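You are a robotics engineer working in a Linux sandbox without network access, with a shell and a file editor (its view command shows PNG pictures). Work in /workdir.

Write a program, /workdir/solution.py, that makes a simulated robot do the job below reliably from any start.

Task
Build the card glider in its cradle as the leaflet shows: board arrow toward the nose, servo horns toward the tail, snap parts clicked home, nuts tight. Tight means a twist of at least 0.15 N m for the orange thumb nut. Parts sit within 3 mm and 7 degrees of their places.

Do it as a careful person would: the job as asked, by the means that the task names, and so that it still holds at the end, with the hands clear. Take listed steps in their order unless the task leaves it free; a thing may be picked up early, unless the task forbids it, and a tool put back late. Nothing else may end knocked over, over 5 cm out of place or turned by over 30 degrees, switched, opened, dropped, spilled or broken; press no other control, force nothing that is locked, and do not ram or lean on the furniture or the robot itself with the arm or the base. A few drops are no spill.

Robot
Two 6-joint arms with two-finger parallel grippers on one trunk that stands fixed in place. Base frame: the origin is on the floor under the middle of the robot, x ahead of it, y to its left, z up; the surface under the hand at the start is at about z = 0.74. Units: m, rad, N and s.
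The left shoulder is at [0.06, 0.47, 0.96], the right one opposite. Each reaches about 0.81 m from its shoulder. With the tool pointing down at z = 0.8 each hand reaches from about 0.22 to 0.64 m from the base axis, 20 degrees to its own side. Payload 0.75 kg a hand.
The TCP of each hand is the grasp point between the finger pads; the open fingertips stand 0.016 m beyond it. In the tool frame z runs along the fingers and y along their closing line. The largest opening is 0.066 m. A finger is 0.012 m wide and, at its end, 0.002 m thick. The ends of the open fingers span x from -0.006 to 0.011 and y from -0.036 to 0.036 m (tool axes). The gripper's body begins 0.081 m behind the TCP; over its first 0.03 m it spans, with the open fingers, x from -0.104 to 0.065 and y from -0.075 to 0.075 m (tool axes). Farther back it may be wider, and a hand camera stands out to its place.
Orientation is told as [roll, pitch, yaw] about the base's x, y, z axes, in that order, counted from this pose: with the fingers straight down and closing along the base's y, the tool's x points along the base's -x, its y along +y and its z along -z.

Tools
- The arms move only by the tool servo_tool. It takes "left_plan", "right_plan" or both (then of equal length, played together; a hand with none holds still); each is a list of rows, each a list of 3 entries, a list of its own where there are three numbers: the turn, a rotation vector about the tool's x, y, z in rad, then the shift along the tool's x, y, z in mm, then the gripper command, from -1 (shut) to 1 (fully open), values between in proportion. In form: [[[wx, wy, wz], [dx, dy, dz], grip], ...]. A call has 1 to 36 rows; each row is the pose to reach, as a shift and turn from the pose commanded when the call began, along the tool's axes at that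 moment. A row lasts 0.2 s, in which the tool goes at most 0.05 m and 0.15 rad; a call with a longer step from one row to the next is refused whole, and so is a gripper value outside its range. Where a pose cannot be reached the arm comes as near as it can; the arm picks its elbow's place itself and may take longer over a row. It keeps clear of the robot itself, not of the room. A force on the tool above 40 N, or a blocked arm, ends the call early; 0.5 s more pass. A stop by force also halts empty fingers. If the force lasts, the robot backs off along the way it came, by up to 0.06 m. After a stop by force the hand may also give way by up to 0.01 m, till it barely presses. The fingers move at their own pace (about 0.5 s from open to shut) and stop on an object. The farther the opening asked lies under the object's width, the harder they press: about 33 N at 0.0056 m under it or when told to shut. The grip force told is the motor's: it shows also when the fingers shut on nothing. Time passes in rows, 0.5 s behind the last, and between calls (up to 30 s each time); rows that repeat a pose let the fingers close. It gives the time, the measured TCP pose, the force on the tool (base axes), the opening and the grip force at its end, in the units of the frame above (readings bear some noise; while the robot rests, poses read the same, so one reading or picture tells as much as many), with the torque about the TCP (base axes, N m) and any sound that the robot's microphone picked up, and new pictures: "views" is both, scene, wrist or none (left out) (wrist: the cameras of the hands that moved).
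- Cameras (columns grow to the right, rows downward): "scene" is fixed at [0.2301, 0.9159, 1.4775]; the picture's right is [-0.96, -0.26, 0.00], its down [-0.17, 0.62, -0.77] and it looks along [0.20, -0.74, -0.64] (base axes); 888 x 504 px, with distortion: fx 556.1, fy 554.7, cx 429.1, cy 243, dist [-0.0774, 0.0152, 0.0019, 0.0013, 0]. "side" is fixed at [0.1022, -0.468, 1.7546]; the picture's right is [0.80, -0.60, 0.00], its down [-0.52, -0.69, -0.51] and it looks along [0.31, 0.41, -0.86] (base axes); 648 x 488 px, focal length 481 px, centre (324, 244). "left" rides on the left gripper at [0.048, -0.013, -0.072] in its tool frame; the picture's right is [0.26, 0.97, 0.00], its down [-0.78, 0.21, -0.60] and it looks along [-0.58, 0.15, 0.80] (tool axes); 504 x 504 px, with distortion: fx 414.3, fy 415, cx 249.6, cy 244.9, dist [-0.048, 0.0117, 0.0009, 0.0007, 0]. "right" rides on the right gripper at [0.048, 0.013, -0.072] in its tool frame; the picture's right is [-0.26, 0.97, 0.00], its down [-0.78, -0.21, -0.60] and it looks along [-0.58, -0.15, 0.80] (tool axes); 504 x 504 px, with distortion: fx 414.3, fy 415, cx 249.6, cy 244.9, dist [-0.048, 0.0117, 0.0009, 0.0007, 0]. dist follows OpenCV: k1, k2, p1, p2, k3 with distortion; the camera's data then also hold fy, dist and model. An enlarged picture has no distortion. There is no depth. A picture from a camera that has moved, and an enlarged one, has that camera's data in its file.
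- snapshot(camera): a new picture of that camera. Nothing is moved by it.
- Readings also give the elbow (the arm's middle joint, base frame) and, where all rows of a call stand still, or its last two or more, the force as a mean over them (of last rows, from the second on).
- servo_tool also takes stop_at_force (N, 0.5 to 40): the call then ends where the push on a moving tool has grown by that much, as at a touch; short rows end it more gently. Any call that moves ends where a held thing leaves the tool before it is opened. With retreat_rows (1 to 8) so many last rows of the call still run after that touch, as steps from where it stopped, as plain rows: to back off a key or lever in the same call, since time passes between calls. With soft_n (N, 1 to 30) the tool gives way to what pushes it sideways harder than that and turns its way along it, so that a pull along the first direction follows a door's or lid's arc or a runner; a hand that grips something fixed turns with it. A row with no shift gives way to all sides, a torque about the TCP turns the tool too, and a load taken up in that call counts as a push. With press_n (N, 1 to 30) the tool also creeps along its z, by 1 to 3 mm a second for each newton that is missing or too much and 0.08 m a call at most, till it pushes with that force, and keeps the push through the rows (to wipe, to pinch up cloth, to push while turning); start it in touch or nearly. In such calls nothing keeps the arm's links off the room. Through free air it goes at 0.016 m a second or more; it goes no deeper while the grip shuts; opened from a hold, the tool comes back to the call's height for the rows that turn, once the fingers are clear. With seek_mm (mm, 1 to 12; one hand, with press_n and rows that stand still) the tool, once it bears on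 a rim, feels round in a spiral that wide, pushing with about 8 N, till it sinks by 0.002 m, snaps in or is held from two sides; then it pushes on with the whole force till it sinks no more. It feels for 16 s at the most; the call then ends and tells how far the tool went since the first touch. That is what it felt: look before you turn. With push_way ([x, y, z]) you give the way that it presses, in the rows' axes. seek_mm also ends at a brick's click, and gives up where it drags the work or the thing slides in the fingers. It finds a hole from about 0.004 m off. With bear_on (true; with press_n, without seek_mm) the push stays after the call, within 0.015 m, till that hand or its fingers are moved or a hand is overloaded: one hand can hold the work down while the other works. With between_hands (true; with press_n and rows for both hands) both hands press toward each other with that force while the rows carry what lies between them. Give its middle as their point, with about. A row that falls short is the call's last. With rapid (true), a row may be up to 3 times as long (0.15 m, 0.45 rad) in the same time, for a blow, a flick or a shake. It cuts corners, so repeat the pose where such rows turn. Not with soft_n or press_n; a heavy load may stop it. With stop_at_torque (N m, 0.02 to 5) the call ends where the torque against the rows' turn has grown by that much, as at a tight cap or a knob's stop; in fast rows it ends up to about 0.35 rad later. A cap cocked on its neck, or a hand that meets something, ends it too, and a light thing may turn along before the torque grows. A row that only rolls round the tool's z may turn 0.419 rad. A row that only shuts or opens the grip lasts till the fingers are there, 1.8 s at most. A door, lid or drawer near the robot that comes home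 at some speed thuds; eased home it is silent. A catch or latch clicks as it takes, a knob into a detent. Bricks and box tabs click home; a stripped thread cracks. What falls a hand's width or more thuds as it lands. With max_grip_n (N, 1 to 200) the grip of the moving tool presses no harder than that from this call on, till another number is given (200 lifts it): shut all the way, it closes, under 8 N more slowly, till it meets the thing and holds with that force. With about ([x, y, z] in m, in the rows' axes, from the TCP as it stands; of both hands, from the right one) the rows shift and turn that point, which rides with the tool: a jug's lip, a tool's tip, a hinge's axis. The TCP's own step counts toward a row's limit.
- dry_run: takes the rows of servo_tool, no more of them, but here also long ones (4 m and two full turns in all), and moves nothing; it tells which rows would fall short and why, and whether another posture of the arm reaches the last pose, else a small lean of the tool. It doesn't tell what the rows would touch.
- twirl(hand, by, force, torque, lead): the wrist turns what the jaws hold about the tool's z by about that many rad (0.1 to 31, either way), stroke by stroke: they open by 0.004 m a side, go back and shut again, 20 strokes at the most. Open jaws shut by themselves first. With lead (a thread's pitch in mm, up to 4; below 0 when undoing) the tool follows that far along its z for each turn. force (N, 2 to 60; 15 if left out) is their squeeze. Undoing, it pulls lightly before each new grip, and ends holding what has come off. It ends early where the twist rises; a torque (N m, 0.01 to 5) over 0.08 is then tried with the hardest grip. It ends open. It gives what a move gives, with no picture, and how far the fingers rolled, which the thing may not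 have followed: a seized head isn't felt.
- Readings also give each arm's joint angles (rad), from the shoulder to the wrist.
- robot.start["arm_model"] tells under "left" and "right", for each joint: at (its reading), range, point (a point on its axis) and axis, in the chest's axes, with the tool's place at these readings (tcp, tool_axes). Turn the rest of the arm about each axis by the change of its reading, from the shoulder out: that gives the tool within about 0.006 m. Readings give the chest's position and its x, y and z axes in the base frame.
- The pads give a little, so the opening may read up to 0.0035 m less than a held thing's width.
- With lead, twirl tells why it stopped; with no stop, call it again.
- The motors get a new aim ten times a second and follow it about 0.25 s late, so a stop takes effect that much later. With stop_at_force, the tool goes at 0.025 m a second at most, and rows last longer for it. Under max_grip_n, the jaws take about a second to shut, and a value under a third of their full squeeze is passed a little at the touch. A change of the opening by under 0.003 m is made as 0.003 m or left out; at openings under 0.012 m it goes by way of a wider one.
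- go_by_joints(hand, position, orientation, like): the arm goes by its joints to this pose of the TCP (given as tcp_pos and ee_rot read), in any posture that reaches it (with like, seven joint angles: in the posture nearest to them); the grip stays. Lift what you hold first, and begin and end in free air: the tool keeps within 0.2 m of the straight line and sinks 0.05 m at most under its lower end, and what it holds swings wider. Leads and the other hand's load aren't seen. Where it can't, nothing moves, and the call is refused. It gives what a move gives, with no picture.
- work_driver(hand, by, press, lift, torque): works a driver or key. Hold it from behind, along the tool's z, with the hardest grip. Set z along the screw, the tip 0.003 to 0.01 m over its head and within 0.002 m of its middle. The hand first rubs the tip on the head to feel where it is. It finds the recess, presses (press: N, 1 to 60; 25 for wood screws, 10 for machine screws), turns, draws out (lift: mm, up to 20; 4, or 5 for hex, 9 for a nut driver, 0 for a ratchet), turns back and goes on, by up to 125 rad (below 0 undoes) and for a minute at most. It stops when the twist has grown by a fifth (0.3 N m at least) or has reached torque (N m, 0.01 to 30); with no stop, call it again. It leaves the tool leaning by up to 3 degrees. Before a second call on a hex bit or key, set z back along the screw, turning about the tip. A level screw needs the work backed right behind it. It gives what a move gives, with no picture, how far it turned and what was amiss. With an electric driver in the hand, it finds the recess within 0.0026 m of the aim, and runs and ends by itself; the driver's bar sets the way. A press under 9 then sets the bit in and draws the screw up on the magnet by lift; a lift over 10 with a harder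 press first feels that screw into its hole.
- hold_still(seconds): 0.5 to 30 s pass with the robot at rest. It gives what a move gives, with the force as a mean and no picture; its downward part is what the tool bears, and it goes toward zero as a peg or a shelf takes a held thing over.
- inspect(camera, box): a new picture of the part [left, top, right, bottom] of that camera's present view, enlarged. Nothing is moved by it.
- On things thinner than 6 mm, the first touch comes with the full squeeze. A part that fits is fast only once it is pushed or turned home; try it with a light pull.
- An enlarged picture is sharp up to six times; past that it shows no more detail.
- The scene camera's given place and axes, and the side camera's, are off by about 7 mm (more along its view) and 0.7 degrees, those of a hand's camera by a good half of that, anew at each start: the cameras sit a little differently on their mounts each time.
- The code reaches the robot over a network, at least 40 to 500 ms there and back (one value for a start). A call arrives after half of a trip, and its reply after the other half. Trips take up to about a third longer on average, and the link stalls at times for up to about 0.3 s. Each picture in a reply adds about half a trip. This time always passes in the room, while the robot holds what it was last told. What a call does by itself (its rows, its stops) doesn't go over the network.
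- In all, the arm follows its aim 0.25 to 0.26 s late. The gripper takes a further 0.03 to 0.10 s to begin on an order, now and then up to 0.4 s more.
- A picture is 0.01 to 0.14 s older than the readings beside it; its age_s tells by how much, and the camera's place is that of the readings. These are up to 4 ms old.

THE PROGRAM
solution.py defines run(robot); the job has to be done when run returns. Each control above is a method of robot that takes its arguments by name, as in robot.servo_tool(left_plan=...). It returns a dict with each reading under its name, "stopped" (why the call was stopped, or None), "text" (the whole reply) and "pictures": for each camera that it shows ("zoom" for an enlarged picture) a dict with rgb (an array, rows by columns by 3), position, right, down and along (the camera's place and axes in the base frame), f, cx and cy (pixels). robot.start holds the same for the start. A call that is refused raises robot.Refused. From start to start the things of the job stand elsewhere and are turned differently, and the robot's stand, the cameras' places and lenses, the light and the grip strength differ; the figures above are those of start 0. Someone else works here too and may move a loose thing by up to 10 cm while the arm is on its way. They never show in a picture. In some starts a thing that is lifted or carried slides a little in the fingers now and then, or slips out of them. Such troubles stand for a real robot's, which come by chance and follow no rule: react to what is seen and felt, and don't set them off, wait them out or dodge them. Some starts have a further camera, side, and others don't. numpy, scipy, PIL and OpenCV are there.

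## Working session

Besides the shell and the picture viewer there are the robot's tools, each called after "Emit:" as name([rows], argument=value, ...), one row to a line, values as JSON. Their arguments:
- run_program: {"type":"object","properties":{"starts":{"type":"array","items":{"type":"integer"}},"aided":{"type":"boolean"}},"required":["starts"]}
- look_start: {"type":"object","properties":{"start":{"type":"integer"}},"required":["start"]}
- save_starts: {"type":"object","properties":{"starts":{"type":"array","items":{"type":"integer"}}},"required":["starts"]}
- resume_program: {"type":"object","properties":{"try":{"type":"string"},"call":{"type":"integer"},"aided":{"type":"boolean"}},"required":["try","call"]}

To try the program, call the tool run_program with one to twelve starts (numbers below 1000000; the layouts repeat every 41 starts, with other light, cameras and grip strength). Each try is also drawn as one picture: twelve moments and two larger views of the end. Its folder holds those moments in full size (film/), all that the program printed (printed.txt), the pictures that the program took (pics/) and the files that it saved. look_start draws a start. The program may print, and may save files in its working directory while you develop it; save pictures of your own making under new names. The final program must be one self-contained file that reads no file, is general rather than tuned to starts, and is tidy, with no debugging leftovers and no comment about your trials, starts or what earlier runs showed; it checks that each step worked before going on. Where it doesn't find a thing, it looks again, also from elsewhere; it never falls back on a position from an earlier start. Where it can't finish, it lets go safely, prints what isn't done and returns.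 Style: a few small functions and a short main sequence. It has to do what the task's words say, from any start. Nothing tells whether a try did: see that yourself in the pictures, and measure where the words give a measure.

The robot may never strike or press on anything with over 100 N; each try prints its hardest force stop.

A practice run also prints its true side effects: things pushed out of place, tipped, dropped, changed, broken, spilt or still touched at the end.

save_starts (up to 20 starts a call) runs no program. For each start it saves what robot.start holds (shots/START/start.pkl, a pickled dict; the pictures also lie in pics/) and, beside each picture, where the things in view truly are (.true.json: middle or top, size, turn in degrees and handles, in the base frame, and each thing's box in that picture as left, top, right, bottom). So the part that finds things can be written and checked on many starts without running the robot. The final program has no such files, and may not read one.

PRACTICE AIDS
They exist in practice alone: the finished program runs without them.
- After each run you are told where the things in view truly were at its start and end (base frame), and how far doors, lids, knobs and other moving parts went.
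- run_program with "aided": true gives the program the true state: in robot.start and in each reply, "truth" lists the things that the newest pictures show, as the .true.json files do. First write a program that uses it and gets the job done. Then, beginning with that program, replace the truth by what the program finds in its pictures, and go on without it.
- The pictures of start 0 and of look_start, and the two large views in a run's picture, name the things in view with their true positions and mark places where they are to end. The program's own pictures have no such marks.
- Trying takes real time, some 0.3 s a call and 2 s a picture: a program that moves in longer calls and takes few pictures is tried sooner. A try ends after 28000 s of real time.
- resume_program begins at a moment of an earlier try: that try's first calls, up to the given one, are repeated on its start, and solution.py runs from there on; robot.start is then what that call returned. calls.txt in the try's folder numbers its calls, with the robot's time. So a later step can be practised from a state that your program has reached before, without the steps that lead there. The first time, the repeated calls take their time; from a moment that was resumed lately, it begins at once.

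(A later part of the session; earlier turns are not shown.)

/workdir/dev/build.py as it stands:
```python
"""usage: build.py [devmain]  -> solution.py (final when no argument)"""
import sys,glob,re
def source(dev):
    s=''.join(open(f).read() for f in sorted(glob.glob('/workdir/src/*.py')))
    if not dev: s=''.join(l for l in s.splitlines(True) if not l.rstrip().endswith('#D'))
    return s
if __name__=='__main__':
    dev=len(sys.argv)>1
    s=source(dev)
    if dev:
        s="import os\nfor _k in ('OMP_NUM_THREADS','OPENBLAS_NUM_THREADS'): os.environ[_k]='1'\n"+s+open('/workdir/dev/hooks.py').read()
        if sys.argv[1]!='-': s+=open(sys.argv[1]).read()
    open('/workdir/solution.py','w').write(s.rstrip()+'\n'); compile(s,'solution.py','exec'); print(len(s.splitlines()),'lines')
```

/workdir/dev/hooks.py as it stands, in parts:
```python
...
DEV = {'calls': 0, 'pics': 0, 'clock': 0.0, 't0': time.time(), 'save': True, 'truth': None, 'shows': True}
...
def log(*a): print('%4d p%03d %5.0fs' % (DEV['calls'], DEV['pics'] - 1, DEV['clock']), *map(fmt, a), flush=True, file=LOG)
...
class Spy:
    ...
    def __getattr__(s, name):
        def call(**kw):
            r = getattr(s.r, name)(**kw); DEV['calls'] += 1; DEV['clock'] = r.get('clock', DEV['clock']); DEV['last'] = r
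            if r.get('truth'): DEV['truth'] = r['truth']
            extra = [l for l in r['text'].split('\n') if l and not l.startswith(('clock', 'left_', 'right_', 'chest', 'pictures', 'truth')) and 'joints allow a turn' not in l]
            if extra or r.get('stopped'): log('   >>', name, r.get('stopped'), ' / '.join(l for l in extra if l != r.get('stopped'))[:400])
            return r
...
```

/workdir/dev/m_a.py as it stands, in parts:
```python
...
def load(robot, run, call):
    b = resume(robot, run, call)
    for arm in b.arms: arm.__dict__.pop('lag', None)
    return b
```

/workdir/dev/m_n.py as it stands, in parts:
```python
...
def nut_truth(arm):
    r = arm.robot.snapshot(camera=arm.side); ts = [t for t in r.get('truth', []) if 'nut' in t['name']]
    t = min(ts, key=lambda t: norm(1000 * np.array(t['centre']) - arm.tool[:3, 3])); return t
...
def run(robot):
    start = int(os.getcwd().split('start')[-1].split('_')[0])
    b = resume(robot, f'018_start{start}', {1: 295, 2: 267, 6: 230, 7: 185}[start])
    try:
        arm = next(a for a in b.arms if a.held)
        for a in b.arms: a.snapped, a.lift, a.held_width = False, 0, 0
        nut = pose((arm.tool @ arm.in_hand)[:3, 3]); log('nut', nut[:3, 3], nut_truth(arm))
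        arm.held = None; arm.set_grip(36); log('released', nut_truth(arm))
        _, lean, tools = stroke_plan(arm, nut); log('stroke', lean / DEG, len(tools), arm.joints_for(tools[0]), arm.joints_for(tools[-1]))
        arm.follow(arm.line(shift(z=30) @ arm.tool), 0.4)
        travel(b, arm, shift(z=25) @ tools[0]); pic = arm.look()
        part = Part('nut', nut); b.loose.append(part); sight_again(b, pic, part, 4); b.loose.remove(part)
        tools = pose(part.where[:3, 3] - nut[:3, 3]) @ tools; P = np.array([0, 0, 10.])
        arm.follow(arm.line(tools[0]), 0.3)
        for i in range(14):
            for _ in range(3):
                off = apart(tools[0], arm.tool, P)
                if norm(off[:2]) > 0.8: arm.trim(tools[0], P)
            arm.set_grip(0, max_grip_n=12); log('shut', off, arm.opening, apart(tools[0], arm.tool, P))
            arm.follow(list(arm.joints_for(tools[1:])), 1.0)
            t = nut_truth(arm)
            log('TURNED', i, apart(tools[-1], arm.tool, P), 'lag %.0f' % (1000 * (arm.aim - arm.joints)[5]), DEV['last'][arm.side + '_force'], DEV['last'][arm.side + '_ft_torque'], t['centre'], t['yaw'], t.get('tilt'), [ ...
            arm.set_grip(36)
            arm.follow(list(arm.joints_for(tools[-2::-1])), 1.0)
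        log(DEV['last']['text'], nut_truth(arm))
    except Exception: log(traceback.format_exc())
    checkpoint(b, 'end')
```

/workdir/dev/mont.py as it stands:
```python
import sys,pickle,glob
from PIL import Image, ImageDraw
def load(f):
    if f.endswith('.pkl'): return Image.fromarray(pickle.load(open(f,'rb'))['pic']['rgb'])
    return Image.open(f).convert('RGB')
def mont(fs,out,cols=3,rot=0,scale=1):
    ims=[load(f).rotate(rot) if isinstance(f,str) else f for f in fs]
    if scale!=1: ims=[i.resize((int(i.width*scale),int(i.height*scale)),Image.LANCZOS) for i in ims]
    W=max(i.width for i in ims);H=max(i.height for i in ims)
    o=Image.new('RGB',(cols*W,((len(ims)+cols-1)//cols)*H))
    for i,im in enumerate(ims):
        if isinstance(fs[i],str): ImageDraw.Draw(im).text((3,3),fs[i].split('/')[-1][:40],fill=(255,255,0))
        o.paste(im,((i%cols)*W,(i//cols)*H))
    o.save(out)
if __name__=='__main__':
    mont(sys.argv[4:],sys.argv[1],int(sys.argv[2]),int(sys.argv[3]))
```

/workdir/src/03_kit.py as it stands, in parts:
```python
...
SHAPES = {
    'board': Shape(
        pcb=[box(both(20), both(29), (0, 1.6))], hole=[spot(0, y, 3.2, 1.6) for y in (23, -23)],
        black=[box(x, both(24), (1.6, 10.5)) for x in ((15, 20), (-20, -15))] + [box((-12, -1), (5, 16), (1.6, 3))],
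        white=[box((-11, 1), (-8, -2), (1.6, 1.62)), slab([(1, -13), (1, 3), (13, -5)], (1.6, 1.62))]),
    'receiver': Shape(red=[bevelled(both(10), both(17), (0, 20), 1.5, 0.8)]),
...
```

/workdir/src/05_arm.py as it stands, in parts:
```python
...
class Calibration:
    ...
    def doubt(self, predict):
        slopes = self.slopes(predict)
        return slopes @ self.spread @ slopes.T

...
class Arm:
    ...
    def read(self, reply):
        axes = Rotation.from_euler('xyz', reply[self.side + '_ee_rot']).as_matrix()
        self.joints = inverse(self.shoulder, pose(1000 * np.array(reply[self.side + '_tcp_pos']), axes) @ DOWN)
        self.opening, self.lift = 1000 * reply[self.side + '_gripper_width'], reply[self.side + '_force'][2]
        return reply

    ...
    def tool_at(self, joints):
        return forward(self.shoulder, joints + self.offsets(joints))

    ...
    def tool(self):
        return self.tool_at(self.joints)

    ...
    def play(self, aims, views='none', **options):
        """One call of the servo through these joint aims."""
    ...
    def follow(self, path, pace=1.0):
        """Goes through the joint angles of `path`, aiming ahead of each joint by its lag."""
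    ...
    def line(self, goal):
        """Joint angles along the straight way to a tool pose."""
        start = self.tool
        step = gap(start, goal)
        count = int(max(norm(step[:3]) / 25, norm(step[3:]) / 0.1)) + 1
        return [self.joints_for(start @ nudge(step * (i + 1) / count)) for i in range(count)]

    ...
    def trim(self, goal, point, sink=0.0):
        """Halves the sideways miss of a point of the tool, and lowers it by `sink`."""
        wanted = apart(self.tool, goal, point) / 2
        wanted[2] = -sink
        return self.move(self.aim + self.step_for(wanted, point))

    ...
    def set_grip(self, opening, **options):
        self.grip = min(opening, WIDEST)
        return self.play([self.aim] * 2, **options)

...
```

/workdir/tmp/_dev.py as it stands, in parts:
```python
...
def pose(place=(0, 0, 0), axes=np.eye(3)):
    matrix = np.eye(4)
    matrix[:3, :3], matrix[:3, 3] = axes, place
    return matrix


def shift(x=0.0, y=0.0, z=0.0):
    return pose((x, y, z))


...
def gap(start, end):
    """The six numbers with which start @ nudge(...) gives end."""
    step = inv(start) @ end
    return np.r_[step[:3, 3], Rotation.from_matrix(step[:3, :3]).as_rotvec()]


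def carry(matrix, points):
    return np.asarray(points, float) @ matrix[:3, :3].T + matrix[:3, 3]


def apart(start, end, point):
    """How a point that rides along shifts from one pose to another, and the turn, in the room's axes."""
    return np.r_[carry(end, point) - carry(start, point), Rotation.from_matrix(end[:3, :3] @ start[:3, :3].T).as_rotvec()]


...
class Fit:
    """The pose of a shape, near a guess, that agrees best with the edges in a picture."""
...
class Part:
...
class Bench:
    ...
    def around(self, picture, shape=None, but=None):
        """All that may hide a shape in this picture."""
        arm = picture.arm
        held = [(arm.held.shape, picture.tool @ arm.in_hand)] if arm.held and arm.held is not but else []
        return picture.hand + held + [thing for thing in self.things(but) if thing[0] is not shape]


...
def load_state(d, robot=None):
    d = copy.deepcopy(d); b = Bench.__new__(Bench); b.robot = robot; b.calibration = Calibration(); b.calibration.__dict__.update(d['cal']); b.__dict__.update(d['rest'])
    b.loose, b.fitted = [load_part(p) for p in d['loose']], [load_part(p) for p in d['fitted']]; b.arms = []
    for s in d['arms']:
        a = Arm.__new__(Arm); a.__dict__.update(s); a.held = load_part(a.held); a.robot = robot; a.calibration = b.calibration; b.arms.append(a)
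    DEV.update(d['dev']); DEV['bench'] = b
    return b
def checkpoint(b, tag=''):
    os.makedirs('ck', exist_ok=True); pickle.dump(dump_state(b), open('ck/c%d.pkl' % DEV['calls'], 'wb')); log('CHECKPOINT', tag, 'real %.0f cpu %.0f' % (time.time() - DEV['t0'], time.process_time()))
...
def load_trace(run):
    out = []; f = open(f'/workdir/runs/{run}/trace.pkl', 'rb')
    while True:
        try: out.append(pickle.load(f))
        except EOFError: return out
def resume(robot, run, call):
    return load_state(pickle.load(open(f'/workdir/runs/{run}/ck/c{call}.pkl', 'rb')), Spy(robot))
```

View /workdir/runs/019_start2/film.png

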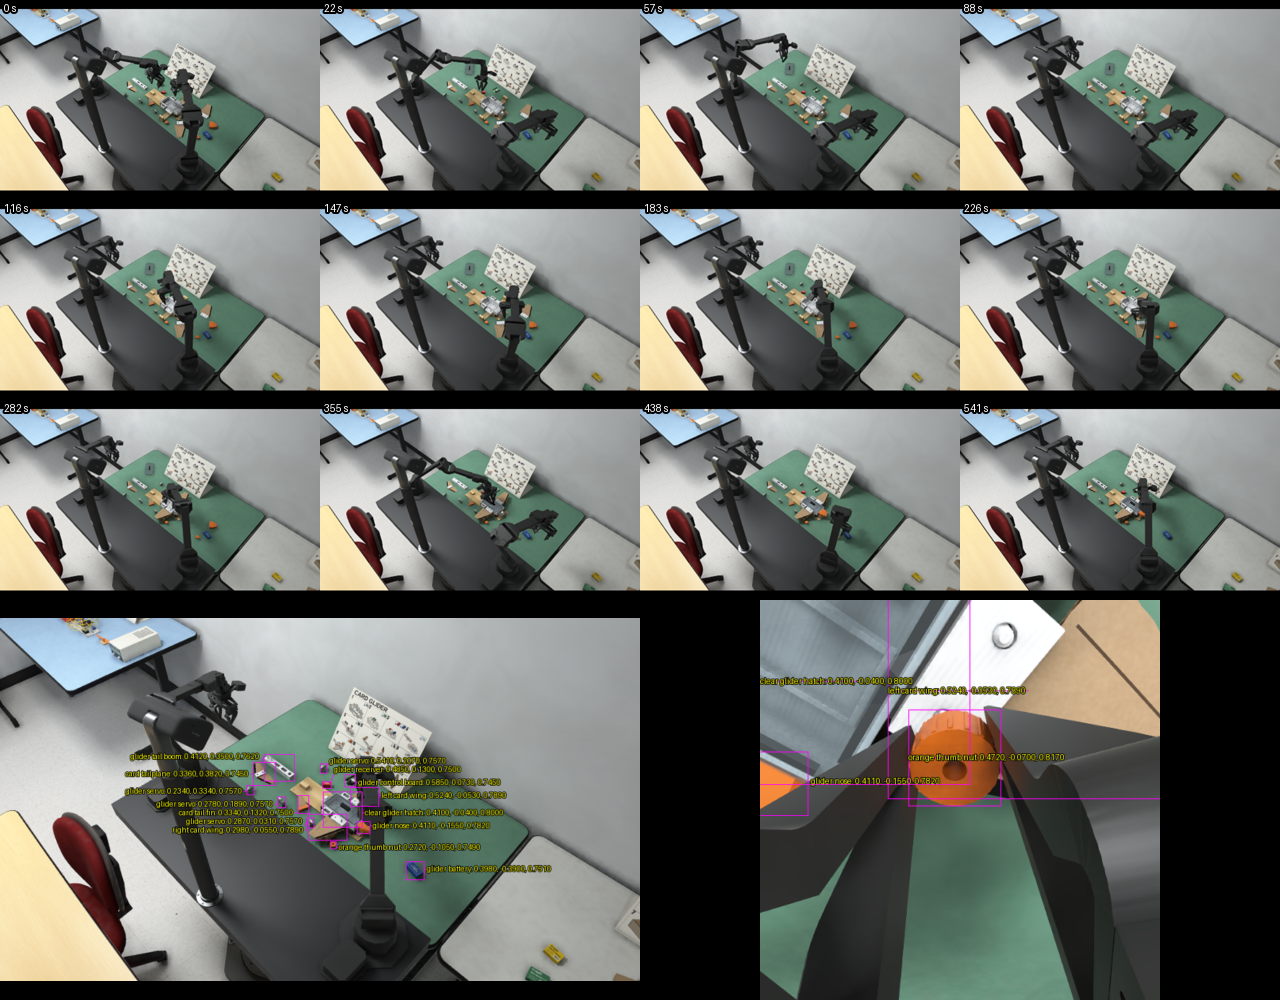

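```bash
cd /workdir && cat > tmp/t12.py <<'EOF'
from env import *
run=sys.argv[1]
b=load_state(pickle.load(open(sorted(glob.glob(f'/workdir/runs/{run}/ck/*'))[-1],'rb')))
for t in load_trace(run):
    arm=b.arms[t['side']=='right']
    print(t['call'],len(t['aims']),'tool',carry(arm.tool_at(t['joints']),(0,0,10)),'lag',(1000*(t['aims'][-1]-t['joints'])).round(0),'roll %.2f'%t['joints'][5],t['F'],t['T'],t['w'])
    if len(sys.argv)>2: print((1000*(t['aims']-t['was'])).round(0))
EOF
timeout 100 dev/py tmp/t12.py 019_start2 1 | tail -70
```

```text
269 2 tool [469.59 -73.99 813.72] lag [-1. -9.  7.  0. -4.  1.] roll -2.44 [6.6, 5.6, 0.6] [-0.24, 0.25, 0.0] 36.3
[[0. 0. 0. 0. 0. 0.]
 [0. 0. 0. 0. 0. 0.]]
271 4 tool [470.3  -71.43 845.06] lag [ -1. -32.  14.  -4. -14.   6.] roll -2.45 [12.4, 14.0, -3.4] [-0.32, 0.18, -0.01] 36.3
[[  0. -14. -14.   3.   3.  -4.]
 [  0. -33. -29.   4.  37.  -6.]
 [  0. -51. -48.   4.  74.  -8.]
 [  0. -51. -48.   4.  74.  -8.]]
272 8 tool [471.82 -72.96 837.61] lag [-2.  5. -5. -3.  4.  9.] roll -1.62 [-15.5, -14.0, -1.3] [0.14, -0.29, 0.01] 36.3
[[  -3.   20.  -29.    8.   27.  119.]
 [  -7.   41.  -58.   15.   54.  239.]
 [ -10.   61.  -87.   23.   81.  358.]
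 [ -13.   82. -115.   30.  108.  477.]
 [ -16.  102. -144.   38.  136.  597.]
 [ -20.  123. -173.   45.  163.  716.]
 [ -23.  143. -202.   53.  190.  836.]
 [ -23.  143. -202.   53.  190.  836.]]
273 1 tool [471.99 -73.07 837.81] lag [-2.  3.  0. -3. -1.  7.] roll -1.61 [-15.2, -14.7, -0.3] [0.29, -0.2, 0.01] 36.3
[[0. 0. 0. 0. 0. 0.]]
274 4 tool [471.55 -74.89 810.69] lag [ 3.  1. 15. -2. -9.  5.] roll -1.61 [2.5, 1.6, 5.2] [-0.16, 0.34, -0.02] 36.3
[[  5.   1.  13.   0.  -7.  -4.]
 [  5.  13.  35.  -3. -38.  -2.]
 [  6.  26.  54.  -6. -67.  -0.]
 [  6.  26.  54.  -6. -67.  -0.]]
275 2 tool [470.74 -75.32 808.69] lag [ 3.  0. 10. -1. -6.  2.] roll -1.61 [-9.6, -8.3, 1.8] [0.27, -0.23, 0.01] 21.6
[[0. 0. 0. 0. 0. 0.]
 [0. 0. 0. 0. 0. 0.]]
276 18 tool [473.2  -70.99 816.38] lag [  2. -28.  19.  -2. -13.   3.] roll -0.04 [14.5, 13.0, -1.7] [-0.12, 0.25, -0.03] 21.6
[[   0.  -14.  -10.    3.    4.   87.]
 [   0.  -27.  -20.    6.    7.  175.]
 [   0.  -27.  -20.    6.    7.  262.]
 [   0.  -27.  -20.    6.    7.  349.]
 [   0.  -27.  -20.    6.    7.  436.]
 [   0.  -27.  -20.    6.    7.  524.]
 [   0.  -27.  -20.    6.    7.  611.]
 [   0.  -27.  -20.    6.    7.  698.]
 [   0.  -27.  -20.    6.    7.  785.]
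 [   0.  -27.  -20.    6.    7.  873.]
 [   0.  -27.  -20.    6.    7.  960.]
 [   0.  -27.  -20.    6.    7. 1047.]
 [   0.  -27.  -20.    6.    7. 1134.]
 [   0.  -27.  -20.    6.    7. 1222.]
 [   0.  -27.  -20.    6.    7. 1309.]
 [   0.  -27.  -20.    6.    7. 1396.]
 [   0.  -27.  -20.    6.    7. 1484.]
 [   0.  -27.  -20.    6.    7. 1571.]]
277 18 tool [472.91 -71.19 816.88] lag [  2. -25.  15.  -1. -12.   2.] roll 1.53 [0.4, 1.0, -3.2] [0.28, -0.22, -0.01] 21.6
[[   0.    0.    0.    0.    0.   87.]
 [   0.    0.    0.    0.    0.  175.]
 [   0.    0.    0.    0.    0.  262.]
 [   0.    0.    0.    0.    0.  349.]
 [   0.    0.    0.    0.    0.  436.]
 [   0.    0.    0.    0.    0.  524.]
 [   0.    0.    0.    0.    0.  611.]
 [   0.    0.    0.    0.    0.  698.]
 [   0.    0.    0.    0.    0.  785.]
 [   0.    0.    0.    0.    0.  873.]
 [   0.    0.    0.    0.    0.  960.]
 [   0.    0.    0.    0.    0. 1047.]
 [   0.    0.    0.    0.    0. 1134.]
 [   0.    0.    0.    0.    0. 1222.]
 [   0.    0.    0.    0.    0. 1309.]
 [   0.    0.    0.    0.    0. 1396.]
 [   0.    0.    0.    0.    0. 1484.]
 [   0.    0.    0.    0.    0. 1571.]]
278 1 tool [472.93 -71.17 817.08] lag [  2. -23.  11.  -1.  -8.   2.] roll 1.53 [1.3, 0.4, -4.2] [0.28, -0.16, -0.01] 21.6
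[[0. 0. 0. 0. 0. 0.]]
```

```bash
cd /workdir && python - <<'EOF'
s=open('dev/m_n.py').read()
a=s.index("        part = Part('nut', nut)"); b=s.index("        log(DEV['last']['text']")
s=s[:a]+'''        f = Fit(pic, SHAPES['nut'], nut, doubt(2, 0.5), b.around(pic), (24, 10, 5)); log('fit', f.score, gap(nut, f.where))
        tools = pose(f.where[:3, 3] - nut[:3, 3]) @ tools; P = np.array([0, 0, 10.])
        arm.follow(arm.line(shift(z=2) @ tools[0]), 0.3)
        for i in range(12):
            for _ in range(4):
                off = apart(tools[0], arm.tool, P)
                if norm(off[:2]) > 0.6 or off[2] > 1: arm.trim(tools[0], P, max(off[2], 0) / 2)
            arm.set_grip(0, max_grip_n=12); log('shut', off, arm.opening, apart(tools[0], arm.tool, P))
            for part in range(2):
                r = arm.play([arm.aim + (0, 0, 0, 0, 0, k * np.pi / 10) for k in (1, 2, 3, 4, 5, 5)])
                t = nut_truth(arm)
                log('TURNED', i, apart(tools[-1], arm.tool, P)[:3], 'lag %.0f' % (1000 * (arm.aim - arm.joints)[5]), r[arm.side + '_force'], r[arm.side + '_ft_torque'], t['centre'], t['yaw'], t.get('tilt'), t['foot_top_z'])
            arm.set_grip(36)
            arm.play([arm.aim - (0, 0, 0, 0, 0, k * np.pi / 8) for k in (1, 2, 3, 4, 5, 6, 7, 8, 8)])
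            tools = shift(z=-0.5) @ tools
'''+s[b:]
s=s.replace("DEV['last']['text'], ","")
open('dev/m_n.py','w').write(s)
h=open('dev/hooks.py').read()
h=h.replace("'pictures', 'truth'))","'pictures', 'truth', 'stops so far', 'taken'))")
open('dev/hooks.py','w').write(h)
EOF
python dev/build.py dev/m_n.py
```

```text
1498 lines
```

Emit:
resume_program(try="018_start2", call=267, aided=true)

```text
start 2: the program ran to its end; ended at 657 s after 103 calls; force stops 0; side effects: none; picture: runs/020_start2/film.png
truly, at the start (base frame, m): glider battery middle [0.398, -0.39, 0.751], turned 166.0 degrees; glider receiver middle [0.485, 0.13, 0.75], turned -141.0 degrees; card tailplane middle [0.336, 0.382, 0.745], turned 167.0 degrees; glider servo middle [0.234, 0.334, 0.757], turned 17.0 degrees; glider servo middle [0.541, 0.207, 0.757], turned 13.0 degrees; glider servo middle [0.278, 0.189, 0.757], turned -92.0 degrees; glider servo middle [0.287, 0.031, 0.757], turned 70.0 degrees; left card wing middle [0.585, -0.255, 0.745], turned -84.0 degrees; right card wing middle [0.308, -0.22, 0.745], turned -42.0 degrees; glider control board middle [0.585, 0.073, 0.745], turned 81.0 degrees; glider tail boom middle [0.412, 0.35, 0.762], turned -90.0 degrees; card tail fin middle [0.334, 0.132, 0.75], turned 161.0 degrees; glider nose middle [0.499, -0.373, 0.752], turned -55.0 degrees; clear glider hatch middle [0.619, 0.437, 0.751], turned -138.0 degrees; orange thumb nut middle [0.272, -0.105, 0.749], turned -3.0 degrees; orange thumb nut middle [0.332, -0.352, 0.749], turned 28.0 degrees
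truly, at the end (base frame, m): glider battery middle [0.398, -0.39, 0.751], turned 166.0 degrees; glider receiver middle [0.485, 0.13, 0.75], turned -141.0 degrees; card tailplane middle [0.336, 0.382, 0.745], turned 167.0 degrees; glider servo middle [0.234, 0.334, 0.757], turned 17.0 degrees; glider servo middle [0.541, 0.207, 0.757], turned 13.0 degrees; glider servo middle [0.278, 0.189, 0.757], turned -92.0 degrees; glider servo middle [0.287, 0.031, 0.757], turned 70.0 degrees; left card wing middle [0.523, -0.053, 0.789], turned -89.0 degrees; right card wing middle [0.297, -0.055, 0.789], turned -90.0 degrees; glider control board middle [0.585, 0.073, 0.745], turned 81.0 degrees; glider tail boom middle [0.412, 0.35, 0.762], turned -90.0 degrees; card tail fin middle [0.334, 0.132, 0.75], turned 161.0 degrees; glider nose middle [0.41, -0.156, 0.782], turned -90.0 degrees; clear glider hatch middle [0.41, -0.04, 0.8], turned 90.0 degrees; orange thumb nut middle [0.272, -0.105, 0.749], turned -3.0 degrees; orange thumb nut middle [0.468, -0.073, 0.803], turned -150.0 degrees
```

```bash
cd /workdir && cat runs/020_start2/log.txt | cut -c1-230
```

```text
 268 p054     0s nut [471.26 -74.57 799.54] {'name': 'orange thumb nut', 'centre': [0.469, -0.073, 0.809], 'size': [0.024, 0.024, 0.018], 'yaw': -148.0, 'tilt': 3, 'foot_top_z': [0.799, 0.819]}
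 270 p054   523s released {'name': 'orange thumb nut', 'centre': [0.468, -0.073, 0.809], 'size': [0.024, 0.024, 0.018], 'yaw': -149.0, 'tilt': 0, 'foot_top_z': [0.8, 0.818]}
 270 p054   523s stroke 0.00 19 [0.77 0.94 0.86 | 0.30 76.80 -92.26] [0.77 0.94 0.86 | 0.30 76.80 87.74]
 271 p054   524s swing right False 0 23.55
 273 p055   527s fit 0.77 [-1.02 -0.63 0.59 | -0.15 -0.17 0.02]
 276 p055   532s shut [-0.35 -0.06 -0.34 | 0.02 0.39 -0.04] 21.60 [0.07 -1.06 -2.73 | -0.50 0.26 -0.15]
 278 p055   534s TURNED 0 [-1.33 -0.35 -3.43] lag 11 [4.1, 4.4, 3.0] [0.02, 0.12, 0.02] [0.468, -0.073, 0.809] 119.00 0 [0.8, 0.818]
 280 p055   536s TURNED 0 [-1.9   1.57 -3.53] lag 5 [2.7, 3.4, 2.4] [-0.12, 0.22, 0.04] [0.468, -0.074, 0.808] 29.00 0 [0.799, 0.817]
 287 p055   547s shut [-1.02 0.35 -3.93 | -0.46 0.22 -0.04] 21.60 [-0.19 -0.23 -5.74 | -0.34 0.02 0.14]
 289 p055   549s TURNED 1 [-1.01 -0.36 -5.53] lag 11 [0.7, -0.4, 1.5] [-0.2, 0.29, 0.07] [0.468, -0.074, 0.808] -62.00 0 [0.799, 0.818]
 291 p055   551s TURNED 1 [-1.4   0.87 -4.93] lag 9 [3.2, 4.2, 2.0] [-0.18, 0.35, 0.06] [0.468, -0.073, 0.809] -152.00 1 [0.8, 0.818]
 297 p055   561s shut [0.20 0.41 -4.34 | -0.09 0.11 0.14] 21.60 [-0.45 -0.04 -4.53 | -0.34 0.35 0.19]
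 299 p055   563s TURNED 2 [-0.53 -0.02 -5.04] lag 10 [13.9, 12.7, 5.0] [-0.21, 0.36, 0.02] [0.468, -0.074, 0.808] 119.00 0 [0.799, 0.817]
 301 p055   564s TURNED 2 [-1.03  0.42 -5.24] lag 8 [14.0, 13.5, 4.2] [-0.23, 0.35, 0.08] [0.468, -0.074, 0.807] 29.00 0 [0.798, 0.816]
 306 p055   573s shut [-0.33 -0.22 -4.34 | -0.26 0.27 -0.03] 21.60 [0.09 0.20 -4.44 | -0.14 0.15 -0.03]
 308 p055   575s TURNED 3 [-0.22  0.2  -4.74] lag 7 [2.9, 3.2, 1.8] [0.0, 0.33, 0.0] [0.468, -0.073, 0.807] -61.00 0 [0.798, 0.816]
 310 p055   577s TURNED 3 [-0.92  0.53 -4.94] lag 13 [14.3, 14.3, 3.1] [-0.25, 0.34, 0.06] [0.468, -0.074, 0.807] -151.00 0 [0.798, 0.816]
 313 p055   582s shut [0.20 0.20 -3.24 | -0.18 0.10 -0.21] 21.60 [0.20 0.59 -3.94 | -0.18 0.10 -0.09]
 315 p055   584s TURNED 4 [-0.1   0.51 -4.54] lag 7 [1.5, 1.3, 0.9] [0.03, 0.18, 0.02] [0.468, -0.073, 0.807] 119.00 0 [0.798, 0.816]
 317 p055   586s TURNED 4 [-0.52  0.93 -4.64] lag 11 [3.6, 3.2, 0.9] [-0.08, 0.25, 0.03] [0.468, -0.073, 0.806] 30.00 0 [0.797, 0.816]
 320 p055   591s shut [-0.02 0.09 -4.14 | -0.18 0.18 -0.32] 21.60 [-0.02 0.09 -4.14 | -0.18 0.19 -0.20]
 322 p055   593s TURNED 5 [-0.23  0.4  -4.24] lag 10 [2.6, 2.1, 1.4] [0.02, 0.29, 0.07] [0.468, -0.073, 0.806] -60.00 0 [0.797, 0.815]
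 324 p055   595s TURNED 5 [-0.51  1.   -4.74] lag 8 [6.3, 6.1, 2.0] [-0.17, 0.33, 0.07] [0.468, -0.073, 0.806] -150.00 0 [0.797, 0.815]
 327 p055   600s shut [-0.33 -0.03 -3.54 | -0.30 0.22 -0.32] 21.60 [-0.33 0.07 -3.54 | -0.30 0.22 -0.32]
 329 p055   602s TURNED 6 [-0.52  0.2  -3.74] lag 10 [2.4, 3.0, 1.0] [-0.12, 0.34, 0.0] [0.468, -0.073, 0.806] 120.00 0 [0.797, 0.815]
 331 p055   604s TURNED 6 [-0.5   0.51 -3.54] lag 11 [2.0, 2.4, 1.3] [-0.12, 0.22, -0.02] [0.468, -0.073, 0.806] 30.00 0 [0.797, 0.815]
 334 p055   610s shut [-0.42 0.10 -3.84 | -0.18 0.18 -0.55] 21.60 [-0.31 0.20 -3.84 | -0.14 0.15 -0.03]
 336 p055   612s TURNED 7 [-0.51  0.41 -3.64] lag 7 [1.3, 2.5, 0.4] [-0.05, 0.21, 0.08] [0.468, -0.073, 0.806] -60.00 0 [0.797, 0.815]
 338 p055   614s TURNED 7 [-0.51  0.9  -3.44] lag 8 [5.9, 7.1, -0.3] [-0.12, 0.25, 0.05] [0.468, -0.073, 0.806] -150.00 0 [0.797, 0.815]
 341 p055   619s shut [-0.41 -0.01 -3.14 | -0.22 0.14 -0.55] 21.60 [-0.41 0.09 -3.04 | -0.22 0.15 -0.03]
 343 p055   621s TURNED 8 [-0.61  0.19 -2.74] lag 9 [3.8, 3.3, 1.0] [-0.05, 0.26, 0.01] [0.468, -0.073, 0.805] 120.00 0 [0.796, 0.814]
 345 p055   623s TURNED 8 [-0.73  0.59 -3.54] lag 8 [14.6, 14.1, 1.3] [-0.25, 0.36, 0.03] [0.468, -0.073, 0.804] 30.00 0 [0.795, 0.813]
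 348 p055   629s shut [-0.50 -0.01 -2.64 | -0.26 0.10 -0.32] 21.60 [-0.40 -0.02 -2.64 | -0.26 0.10 -0.32]
 350 p055   630s TURNED 9 [-0.43  0.07 -1.74] lag 6 [2.0, 1.5, 0.3] [-0.16, 0.11, 0.05] [0.468, -0.073, 0.805] -60.00 0 [0.796, 0.814]
 352 p055   632s TURNED 9 [-0.72  0.93 -2.95] lag 8 [6.0, 5.2, 1.8] [-0.1, 0.4, -0.01] [0.468, -0.073, 0.804] -150.00 0 [0.795, 0.813]
 355 p055   638s shut [-0.43 0.17 -1.44 | -0.30 0.22 0.08] 21.60 [-0.33 0.17 -1.44 | -0.30 0.22 0.08]
 357 p055   640s TURNED 10 [-0.43  0.62 -1.94] lag 6 [2.7, 2.3, 1.4] [-0.08, 0.39, 0.04] [0.468, -0.073, 0.804] 120.00 0 [0.795, 0.813]
 359 p055   642s TURNED 10 [-0.82  0.91 -2.14] lag 8 [14.5, 13.7, 2.9] [-0.22, 0.37, 0.02] [0.468, -0.073, 0.803] 30.00 0 [0.794, 0.812]
 363 p055   649s shut [-0.49 -0.02 -1.54 | -0.30 0.06 -0.20] 21.60 [-0.18 -0.02 -1.54 | -0.30 -0.02 -0.20]
 365 p055   650s TURNED 11 [-0.4   0.52 -1.64] lag 6 [2.1, 1.7, 0.3] [0.02, 0.3, 0.01] [0.468, -0.073, 0.803] -60.00 0 [0.794, 0.812]
 367 p055   652s TURNED 11 [-0.53  1.22 -1.34] lag 8 [3.9, 3.6, 0.4] [-0.06, 0.31, 0.07] [0.468, -0.073, 0.804] -150.00 0 [0.795, 0.813]
 370 p055   656s {'name': 'orange thumb nut', 'centre': [0.468, -0.073, 0.803], 'size': [0.024, 0.024, 0.018], 'yaw': -150.0, 'tilt': 0, 'foot_top_z': [0.794, 0.812]}
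 370 p055   656s CHECKPOINT end real 199 cpu 3
```

```bash
cd /workdir && tail -2 runs/020_start2/calls.txt; cat > dev/m_n2.py <<'EOF'
import traceback
def nut_truth(arm):
    r = arm.robot.snapshot(camera=arm.side); ts = [t for t in r.get('truth', []) if 'nut' in t['name']]
    t = min(ts, key=lambda t: norm(1000 * np.array(t['centre']) - arm.tool[:3, 3])); return t
def run(robot):
    b = resume(robot, '020_start2', 370)
    try:
        arm = b.arms[1]; P = np.array([0, 0, 10.]); home = arm.tool
        for i, force in enumerate((8, 8, 8, 12, 20, 200)):
            arm.set_grip(0, max_grip_n=force); log('shut', force, arm.opening, DEV['last']['right_gripper_force'])
            for part in range(12):
                r = arm.play([arm.aim + (0, 0, 0, 0, 0, k * np.pi / 24) for k in (1, 2, 2, 2)])
                t = nut_truth(arm)
                log('TURNED', i, apart(home, arm.tool, P)[:3], 'lag %.0f' % (1000 * (arm.aim - arm.joints)[5]), r[arm.side + '_force'], r[arm.side + '_ft_torque'], t['centre'], t['yaw'], t.get('tilt'), t['foot_top_z'])
            arm.set_grip(36)
            arm.play([arm.aim - (0, 0, 0, 0, 0, k * np.pi / 8) for k in (1, 2, 3, 4, 5, 6, 7, 8, 8)]); log(nut_truth(arm))
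    except Exception: log(traceback.format_exc())
    checkpoint(b, 'end')
EOF
python dev/build.py dev/m_n2.py
```

```text
369 656.4 s servo_tool
370 656.5 s snapshot
1471 lines
```

Emit:
resume_program(try="020_start2", call=370, aided=true)

```text
start 2: the program ran to its end; ended at 807 s after 168 calls; force stops 1, the hardest at 49 N; side effects: gl nut right is still touched; picture: runs/021_start2/film.png
truly, at the start (base frame, m): glider battery middle [0.398, -0.39, 0.751], turned 166.0 degrees; glider receiver middle [0.485, 0.13, 0.75], turned -141.0 degrees; card tailplane middle [0.336, 0.382, 0.745], turned 167.0 degrees; glider servo middle [0.234, 0.334, 0.757], turned 17.0 degrees; glider servo middle [0.541, 0.207, 0.757], turned 13.0 degrees; glider servo middle [0.278, 0.189, 0.757], turned -92.0 degrees; glider servo middle [0.287, 0.031, 0.757], turned 70.0 degrees; left card wing middle [0.585, -0.255, 0.745], turned -84.0 degrees; right card wing middle [0.308, -0.22, 0.745], turned -42.0 degrees; glider control board middle [0.585, 0.073, 0.745], turned 81.0 degrees; glider tail boom middle [0.412, 0.35, 0.762], turned -90.0 degrees; card tail fin middle [0.334, 0.132, 0.75], turned 161.0 degrees; glider nose middle [0.499, -0.373, 0.752], turned -55.0 degrees; clear glider hatch middle [0.619, 0.437, 0.751], turned -138.0 degrees; orange thumb nut middle [0.272, -0.105, 0.749], turned -3.0 degrees; orange thumb nut middle [0.332, -0.352, 0.749], turned 28.0 degrees
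truly, at the end (base frame, m): glider battery middle [0.398, -0.39, 0.751], turned 166.0 degrees; glider receiver middle [0.485, 0.13, 0.75], turned -141.0 degrees; card tailplane middle [0.336, 0.382, 0.745], turned 167.0 degrees; glider servo middle [0.234, 0.334, 0.757], turned 17.0 degrees; glider servo middle [0.541, 0.207, 0.757], turned 13.0 degrees; glider servo middle [0.278, 0.189, 0.757], turned -92.0 degrees; glider servo middle [0.287, 0.031, 0.757], turned 70.0 degrees; left card wing middle [0.523, -0.052, 0.789], turned -89.0 degrees; right card wing middle [0.297, -0.054, 0.789], turned -90.0 degrees; glider control board middle [0.585, 0.073, 0.745], turned 81.0 degrees; glider tail boom middle [0.412, 0.35, 0.762], turned -90.0 degrees; card tail fin middle [0.334, 0.132, 0.75], turned 161.0 degrees; glider nose middle [0.411, -0.155, 0.782], turned -90.0 degrees; clear glider hatch middle [0.41, -0.04, 0.8], turned 90.0 degrees; orange thumb nut middle [0.272, -0.105, 0.749], turned -3.0 degrees; orange thumb nut middle [0.468, -0.072, 0.803], turned 165.0 degrees
```

```bash
cd /workdir && cat runs/021_start2/log.txt | cut -c16-200 | sed 's/\[0.468, -0.073, /[/' 
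```

```text
s shut 8 21.80 8.30
s TURNED 0 [ 0.12 -0.1  -0.1 ] lag 12 [1.6, 0.3, 1.1] [-0.01, 0.1, 0.11] [0.803] -164.00 0 [0.794, 0.812]
s TURNED 0 [ 0.43 -0.42 -0.1 ] lag 22 [1.0, 1.5, 1.3] [0.07, 0.01, 0.17] [0.803] -177.00 0 [0.794, 0.812]
s TURNED 0 [ 0.77 -2.46 -0.29] lag 17 [1.4, 0.4, 2.4] [0.09, -0.22, 0.14] [0.469, -0.073, 0.803] -177.00 0 [0.794, 0.812]
s TURNED 0 [-0.71 -4.42 -1.28] lag 16 [-0.7, -1.8, 5.7] [-0.06, 0.1, 0.11] [0.469, -0.073, 0.803] -178.00 0 [0.794, 0.812]
s TURNED 0 [-2.75 -6.   -1.36] lag 20 [-14.7, -15.3, 4.8] [0.17, -0.13, 0.18] [0.469, -0.073, 0.803] 179.00 0 [0.794, 0.812]
s TURNED 0 [-5.54 -6.46 -1.54] lag 20 [-23.5, -22.9, 4.3] [0.16, -0.14, 0.19] [0.469, -0.073, 0.803] 175.00 0 [0.794, 0.812]
s TURNED 0 [-6.19 -3.5  -1.56] lag 10 [-4.6, -3.0, 6.9] [-0.33, 0.28, 0.11] [0.469, -0.073, 0.803] 175.00 0 [0.794, 0.812]
s TURNED 0 [-8.12 -2.1  -1.55] lag 19 [-17.5, -14.5, 3.6] [0.01, -0.13, 0.18] [0.469, -0.073, 0.803] 171.00 0 [0.794, 0.812]
s TURNED 0 [-7.71 -0.04 -1.57] lag 40 [-13.4, -12.7, 2.5] [-0.09, 0.06, 0.34] [0.469, -0.073, 0.803] 168.00 0 [0.794, 0.812]
s TURNED 0 [-9.36  2.8  -2.88] lag -9 [7.1, 9.4, 6.2] [-0.28, 0.34, -0.08] [0.469, -0.073, 0.803] 165.00 0 [0.794, 0.812]
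s TURNED 0 [-10.76   5.38  -2.79] lag 11 [-3.4, -1.3, 1.6] [-0.11, 0.31, 0.06] [0.803] 165.00 0 [0.794, 0.812]
s TURNED 0 [-11.97   9.45  -2.7 ] lag 6 [-4.8, -1.4, 0.4] [-0.01, -0.02, 0.02] [0.468, -0.074, 0.803] 165.00 0 [0.794, 0.812]
s {'name': 'orange thumb nut', 'centre': [0.468, -0.074, 0.803], 'size': [0.024, 0.024, 0.018], 'yaw': 165.0, 'tilt': 0, 'foot_top_z': [0.794, 0.812]}
s shut 8 21.80 7.40
s TURNED 1 [ 2.91 -3.15  0.41] lag 11 [0.9, 0.6, 0.8] [0.04, -0.21, 0.12] [0.803] 165.00 0 [0.794, 0.812]
s TURNED 1 [ 2.62 -6.65 -0.18] lag 17 [-6.8, -8.3, 3.3] [0.25, -0.08, 0.15] [0.803] 165.00 0 [0.794, 0.812]
s TURNED 1 [  1.84 -10.14  -2.16] lag 20 [0.7, -2.4, 5.6] [0.04, 0.23, 0.19] [0.469, -0.073, 0.803] 165.00 0 [0.794, 0.812]
s TURNED 1 [  0.32 -12.52  -2.34] lag 39 [-0.5, -2.3, 9.4] [-0.1, 0.04, 0.4] [0.469, -0.073, 0.803] 165.00 0 [0.794, 0.812]
s TURNED 1 [ -1.75 -14.9   -2.42] lag 51 [-7.8, -9.9, 12.6] [0.23, 0.08, 0.42] [0.469, -0.073, 0.803] 165.00 0 [0.794, 0.812]
s    >> servo_tool stopped in row 4 (right hand): the held thing left the tool; the commanded pose is now the measured one 
s TURNED 1 [-10.52 -13.21  -2.08] lag 0 [-1.2, 0.0, 2.3] [0.19, -0.2, 0.0] [0.803] 165.00 0 [0.794, 0.812]
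s    >> servo_tool stopped in row 4 (right hand): the held thing left the tool; the commanded pose is now the measured one 
s TURNED 1 [-14.65 -10.38  -2.07] lag 0 [0.1, -0.5, 2.1] [0.21, -0.27, 0.01] [0.272, -0.105, 0.749] -3.00 0 [0.74, 0.758]
s TURNED 1 [-16.06  -9.47  -1.87] lag 0 [1.6, 1.6, 1.5] [0.14, 0.02, 0.03] [0.272, -0.105, 0.749] -3.00 0 [0.74, 0.758]
s TURNED 1 [-17.37  -8.15  -2.18] lag 6 [2.1, 2.4, 1.7] [-0.01, 0.05, 0.03] [0.272, -0.105, 0.749] -3.00 0 [0.74, 0.758]
s TURNED 1 [-19.57  -5.86  -2.07] lag 4 [2.8, 4.2, 2.5] [-0.07, -0.07, 0.04] [0.272, -0.105, 0.749] -3.00 0 [0.74, 0.758]
s TURNED 1 [-20.95  -4.44  -1.98] lag 5 [2.2, 4.2, 0.4] [-0.2, 0.1, 0.04] [0.272, -0.105, 0.749] -3.00 0 [0.74, 0.758]
s TURNED 1 [-21.66  -3.65  -1.98] lag 3 [0.1, 2.7, 0.7] [-0.12, 0.1, 0.07] [0.272, -0.105, 0.749] -3.00 0 [0.74, 0.758]
s    >> servo_tool stopped in row 1 (right hand): the force on the tool passed its limit at 49 N (the readings are from after the stop); the commanded pose is now the measured one 
s {'name': 'orange thumb nut', 'centre': [0.803], 'size': [0.024, 0.024, 0.018], 'yaw': 165.0, 'tilt': 0, 'foot_top_z': [0.794, 0.812]}
s shut 8 0.20 0.10
s TURNED 2 [-27.97 -13.76   0.54] lag 3 [-2.6, -2.5, -0.2] [0.13, -0.13, 0.0] [0.467, -0.073, 0.803] 165.00 0 [0.794, 0.812]
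s TURNED 2 [-28.19 -13.97   1.45] lag 6 [-13.0, -13.1, -0.1] [0.24, -0.27, 0.04] [0.467, -0.073, 0.803] 165.00 0 [0.794, 0.812]
s TURNED 2 [-28.19 -13.69   2.85] lag 3 [-9.5, -9.0, 0.8] [0.29, -0.19, -0.03] [0.467, -0.073, 0.803] 165.00 0 [0.794, 0.812]
s TURNED 2 [-28.3  -13.17   2.95] lag 6 [-14.4, -12.7, 1.2] [0.2, -0.32, 0.03] [0.272, -0.105, 0.749] -3.00 0 [0.74, 0.758]
s TURNED 2 [-28.11 -13.27   2.85] lag 2 [-8.5, -8.7, 1.6] [0.09, -0.11, 0.02] [0.272, -0.105, 0.749] -3.00 0 [0.74, 0.758]
s TURNED 2 [-28.11 -13.18   2.85] lag 5 [-9.8, -9.9, 1.3] [0.09, -0.23, 0.02] [0.272, -0.105, 0.749] -3.00 0 [0.74, 0.758]
s TURNED 2 [-27.89 -13.4    2.75] lag 6 [-9.4, -8.6, 0.4] [0.28, -0.16, 0.02] [0.272, -0.105, 0.749] -3.00 0 [0.74, 0.758]
s TURNED 2 [-28.38 -13.27   0.34] lag 5 [8.6, 8.9, 1.2] [-0.24, 0.18, 0.06] [0.272, -0.105, 0.749] -3.00 0 [0.74, 0.758]
s TURNED 2 [-28.93 -13.16   0.44] lag 11 [4.0, 4.3, 1.3] [-0.25, 0.12, 0.07] [0.272, -0.105, 0.749] -3.00 0 [0.74, 0.758]
s TURNED 2 [-28.5  -13.05   0.34] lag 8 [7.4, 7.3, 1.2] [-0.21, 0.28, 0.03] [0.272, -0.105, 0.749] -3.00 0 [0.74, 0.758]
s TURNED 2 [-28.61 -13.17   0.85] lag 4 [3.5, 2.6, 0.9] [-0.15, 0.27, 0.04] [0.272, -0.105, 0.749] -3.00 0 [0.74, 0.758]
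s TURNED 2 [-28.72 -12.87   1.25] lag 7 [3.5, 4.6, 1.0] [-0.29, 0.16, 0.05] [0.467, -0.073, 0.803] 165.00 0 [0.794, 0.812]
s {'name': 'orange thumb nut', 'centre': [0.468, -0.072, 0.803], 'size': [0.024, 0.024, 0.018], 'yaw': 165.0, 'tilt': 0, 'foot_top_z': [0.794, 0.812]}
s shut 12 0.00 5.40
s TURNED 3 [-28.5  -13.18   2.25] lag 3 [-10.0, -10.7, 0.5] [0.22, -0.22, 0.01] [0.467, -0.073, 0.803] 165.00 0 [0.794, 0.812]
s TURNED 3 [-28.59 -13.29   2.25] lag 2 [-7.8, -7.9, 0.5] [0.29, -0.15, -0.04] [0.467, -0.073, 0.803] 165.00 0 [0.794, 0.812]
s TURNED 3 [-28.78 -13.47   0.64] lag 4 [1.3, 2.4, 0.3] [-0.19, 0.23, 0.05] [0.467, -0.073, 0.803] 165.00 0 [0.794, 0.812]
s TURNED 3 [-28.38 -13.17   2.65] lag 4 [-9.4, -9.7, 0.8] [0.1, -0.23, 0.05] [0.272, -0.105, 0.749] -3.00 0 [0.74, 0.758]
s TURNED 3 [-28.7  -13.37   2.65] lag 4 [-11.0, -10.1, 0.0] [0.13, -0.27, 0.03] [0.272, -0.105, 0.749] -3.00 0 [0.74, 0.758]
s TURNED 3 [-29.22 -13.79   0.45] lag 3 [-8.1, -9.0, -0.9] [0.28, -0.16, -0.01] [0.272, -0.105, 0.749] -3.00 0 [0.74, 0.758]
s TURNED 3 [-29.12 -13.39   1.55] lag 4 [0.6, 1.5, 1.6] [-0.18, 0.18, -0.01] [0.272, -0.105, 0.749] -3.00 0 [0.74, 0.758]
s TURNED 3 [-28.38 -13.26   0.74] lag 2 [3.9, 3.9, 1.2] [-0.15, 0.28, 0.01] [0.272, -0.105, 0.749] -3.00 0 [0.74, 0.758]
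s TURNED 3 [-28.49 -13.19   2.55] lag 3 [-11.2, -9.6, -0.1] [0.18, -0.3, 0.07] [0.272, -0.105, 0.749] -3.00 0 [0.74, 0.758]
s TURNED 3 [-28.8  -13.17   0.85] lag 12 [-5.7, -5.0, 0.4] [0.03, -0.11, 0.06] [0.272, -0.105, 0.749] -3.00 0 [0.74, 0.758]
s TURNED 3 [-28.6  -12.77   1.04] lag 8 [3.2, 3.1, 0.2] [-0.22, 0.18, 0.0] [0.272, -0.105, 0.749] -3.00 0 [0.74, 0.758]
s TURNED 3 [-28.9  -13.49  -1.15] lag 3 [8.9, 8.6, 0.2] [-0.18, 0.29, 0.0] [0.467, -0.073, 0.803] 165.00 0 [0.794, 0.812]
s {'name': 'orange thumb nut', 'centre': [0.468, -0.072, 0.803], 'size': [0.024, 0.024, 0.018], 'yaw': 165.0, 'tilt': 0, 'foot_top_z': [0.794, 0.812]}
s shut 20 0.00 18.90
s TURNED 4 [-28.4  -13.38   2.75] lag -0 [-7.0, -7.5, -0.1] [0.2, -0.08, -0.03] [0.803] 165.00 0 [0.794, 0.812]
s TURNED 4 [-28.69 -13.17   2.35] lag 3 [-7.6, -7.9, 0.3] [0.14, -0.27, 0.05] [0.803] 165.00 0 [0.794, 0.812]
s TURNED 4 [-28.39 -13.15   0.74] lag 5 [7.7, 8.2, 0.7] [-0.18, 0.21, 0.06] [0.803] 165.00 0 [0.794, 0.812]
s TURNED 4 [-28.68 -14.18   0.25] lag 6 [2.7, 3.6, 1.4] [-0.14, 0.28, 0.01] [0.272, -0.105, 0.749] -3.00 0 [0.74, 0.758]
s TURNED 4 [-28.58 -13.66   0.44] lag 4 [7.2, 7.9, 2.4] [-0.15, 0.29, -0.01] [0.272, -0.105, 0.749] -3.00 0 [0.74, 0.758]
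s TURNED 4 [-29.19 -13.78   0.35] lag 11 [3.3, 4.0, 0.8] [-0.24, 0.13, 0.06] [0.272, -0.105, 0.749] -3.00 0 [0.74, 0.758]
s TURNED 4 [-28.7  -13.58   0.85] lag 4 [3.6, 3.0, 1.5] [-0.2, 0.26, -0.01] [0.272, -0.105, 0.749] -3.00 0 [0.74, 0.758]
s TURNED 4 [-28.48 -13.26   0.64] lag 4 [4.5, 5.0, 1.0] [-0.18, 0.28, 0.05] [0.272, -0.105, 0.749] -3.00 0 [0.74, 0.758]
s TURNED 4 [-29.11 -13.77  -0.46] lag 7 [5.8, 4.8, -0.3] [-0.22, 0.15, 0.06] [0.272, -0.105, 0.749] -3.00 0 [0.74, 0.758]
s TURNED 4 [-28.16 -12.66   1.54] lag 4 [3.9, 2.6, 2.4] [0.0, -0.06, 0.05] [0.272, -0.105, 0.749] -3.00 0 [0.74, 0.758]
s TURNED 4 [-28.49 -12.45   1.34] lag 8 [-7.4, -7.1, 0.4] [0.09, -0.21, 0.04] [0.272, -0.105, 0.749] -3.00 0 [0.74, 0.758]
s TURNED 4 [-28.59 -12.54   1.34] lag 9 [-6.6, -6.8, 0.5] [0.21, -0.23, 0.02] [0.803] 165.00 0 [0.794, 0.812]
s {'name': 'orange thumb nut', 'centre': [0.468, -0.072, 0.803], 'size': [0.024, 0.024, 0.018], 'yaw': 165.0, 'tilt': 0, 'foot_top_z': [0.794, 0.812]}
s shut 200 0.00 24.00
s TURNED 5 [-29.07 -12.44   1.64] lag 4 [-8.6, -6.8, 0.1] [0.13, -0.21, 0.01] [0.803] 165.00 0 [0.794, 0.812]
s TURNED 5 [-29.28 -12.99   1.85] lag 3 [-9.9, -9.4, 0.4] [0.29, -0.25, 0.02] [0.803] 165.00 0 [0.794, 0.812]
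s TURNED 5 [-29.08 -12.77   1.44] lag 2 [1.9, 1.9, 2.0] [-0.28, 0.21, 0.0] [0.803] 165.00 0 [0.794, 0.812]
s TURNED 5 [-29.   -12.78   3.35] lag 4 [-14.2, -14.3, 1.4] [0.3, -0.16, -0.02] [0.272, -0.105, 0.749] -3.00 0 [0.74, 0.758]
s TURNED 5 [-29.81 -13.31   1.66] lag 5 [-10.5, -10.7, -0.3] [0.17, -0.23, 0.02] [0.272, -0.105, 0.749] -3.00 0 [0.74, 0.758]
s TURNED 5 [-29.4  -13.     1.95] lag 5 [-6.6, -5.8, 0.7] [0.18, -0.1, 0.0] [0.272, -0.105, 0.749] -3.00 0 [0.74, 0.758]
s TURNED 5 [-28.67 -12.26   1.84] lag 5 [-7.6, -8.2, 0.9] [0.17, -0.13, 0.02] [0.272, -0.105, 0.749] -3.00 0 [0.74, 0.758]
s TURNED 5 [-28.78 -12.37   1.84] lag 4 [-8.3, -7.6, 0.9] [0.27, -0.11, 0.02] [0.272, -0.105, 0.749] -3.00 0 [0.74, 0.758]
s TURNED 5 [-29.19 -12.47   1.95] lag 10 [-6.9, -5.7, 0.9] [0.17, -0.13, 0.03] [0.272, -0.105, 0.749] -3.00 0 [0.74, 0.758]
s TURNED 5 [-29.08 -12.97  -0.16] lag 6 [8.8, 8.9, 1.6] [-0.22, 0.18, 0.05] [0.272, -0.105, 0.749] -3.00 0 [0.74, 0.758]
s TURNED 5 [-29.6  -12.97   0.15] lag 5 [-8.2, -8.0, 0.3] [0.18, -0.25, 0.06] [0.272, -0.105, 0.749] -3.00 0 [0.74, 0.758]
s TURNED 5 [-29.41 -12.97   0.75] lag 5 [1.7, 1.1, 0.8] [-0.2, 0.22, 0.01] [0.803] 165.00 0 [0.794, 0.812]
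s {'name': 'orange thumb nut', 'centre': [0.468, -0.072, 0.803], 'size': [0.024, 0.024, 0.018], 'yaw': 165.0, 'tilt': 0, 'foot_top_z': [0.794, 0.812]}
s CHECKPOINT end real 480 cpu 5
```

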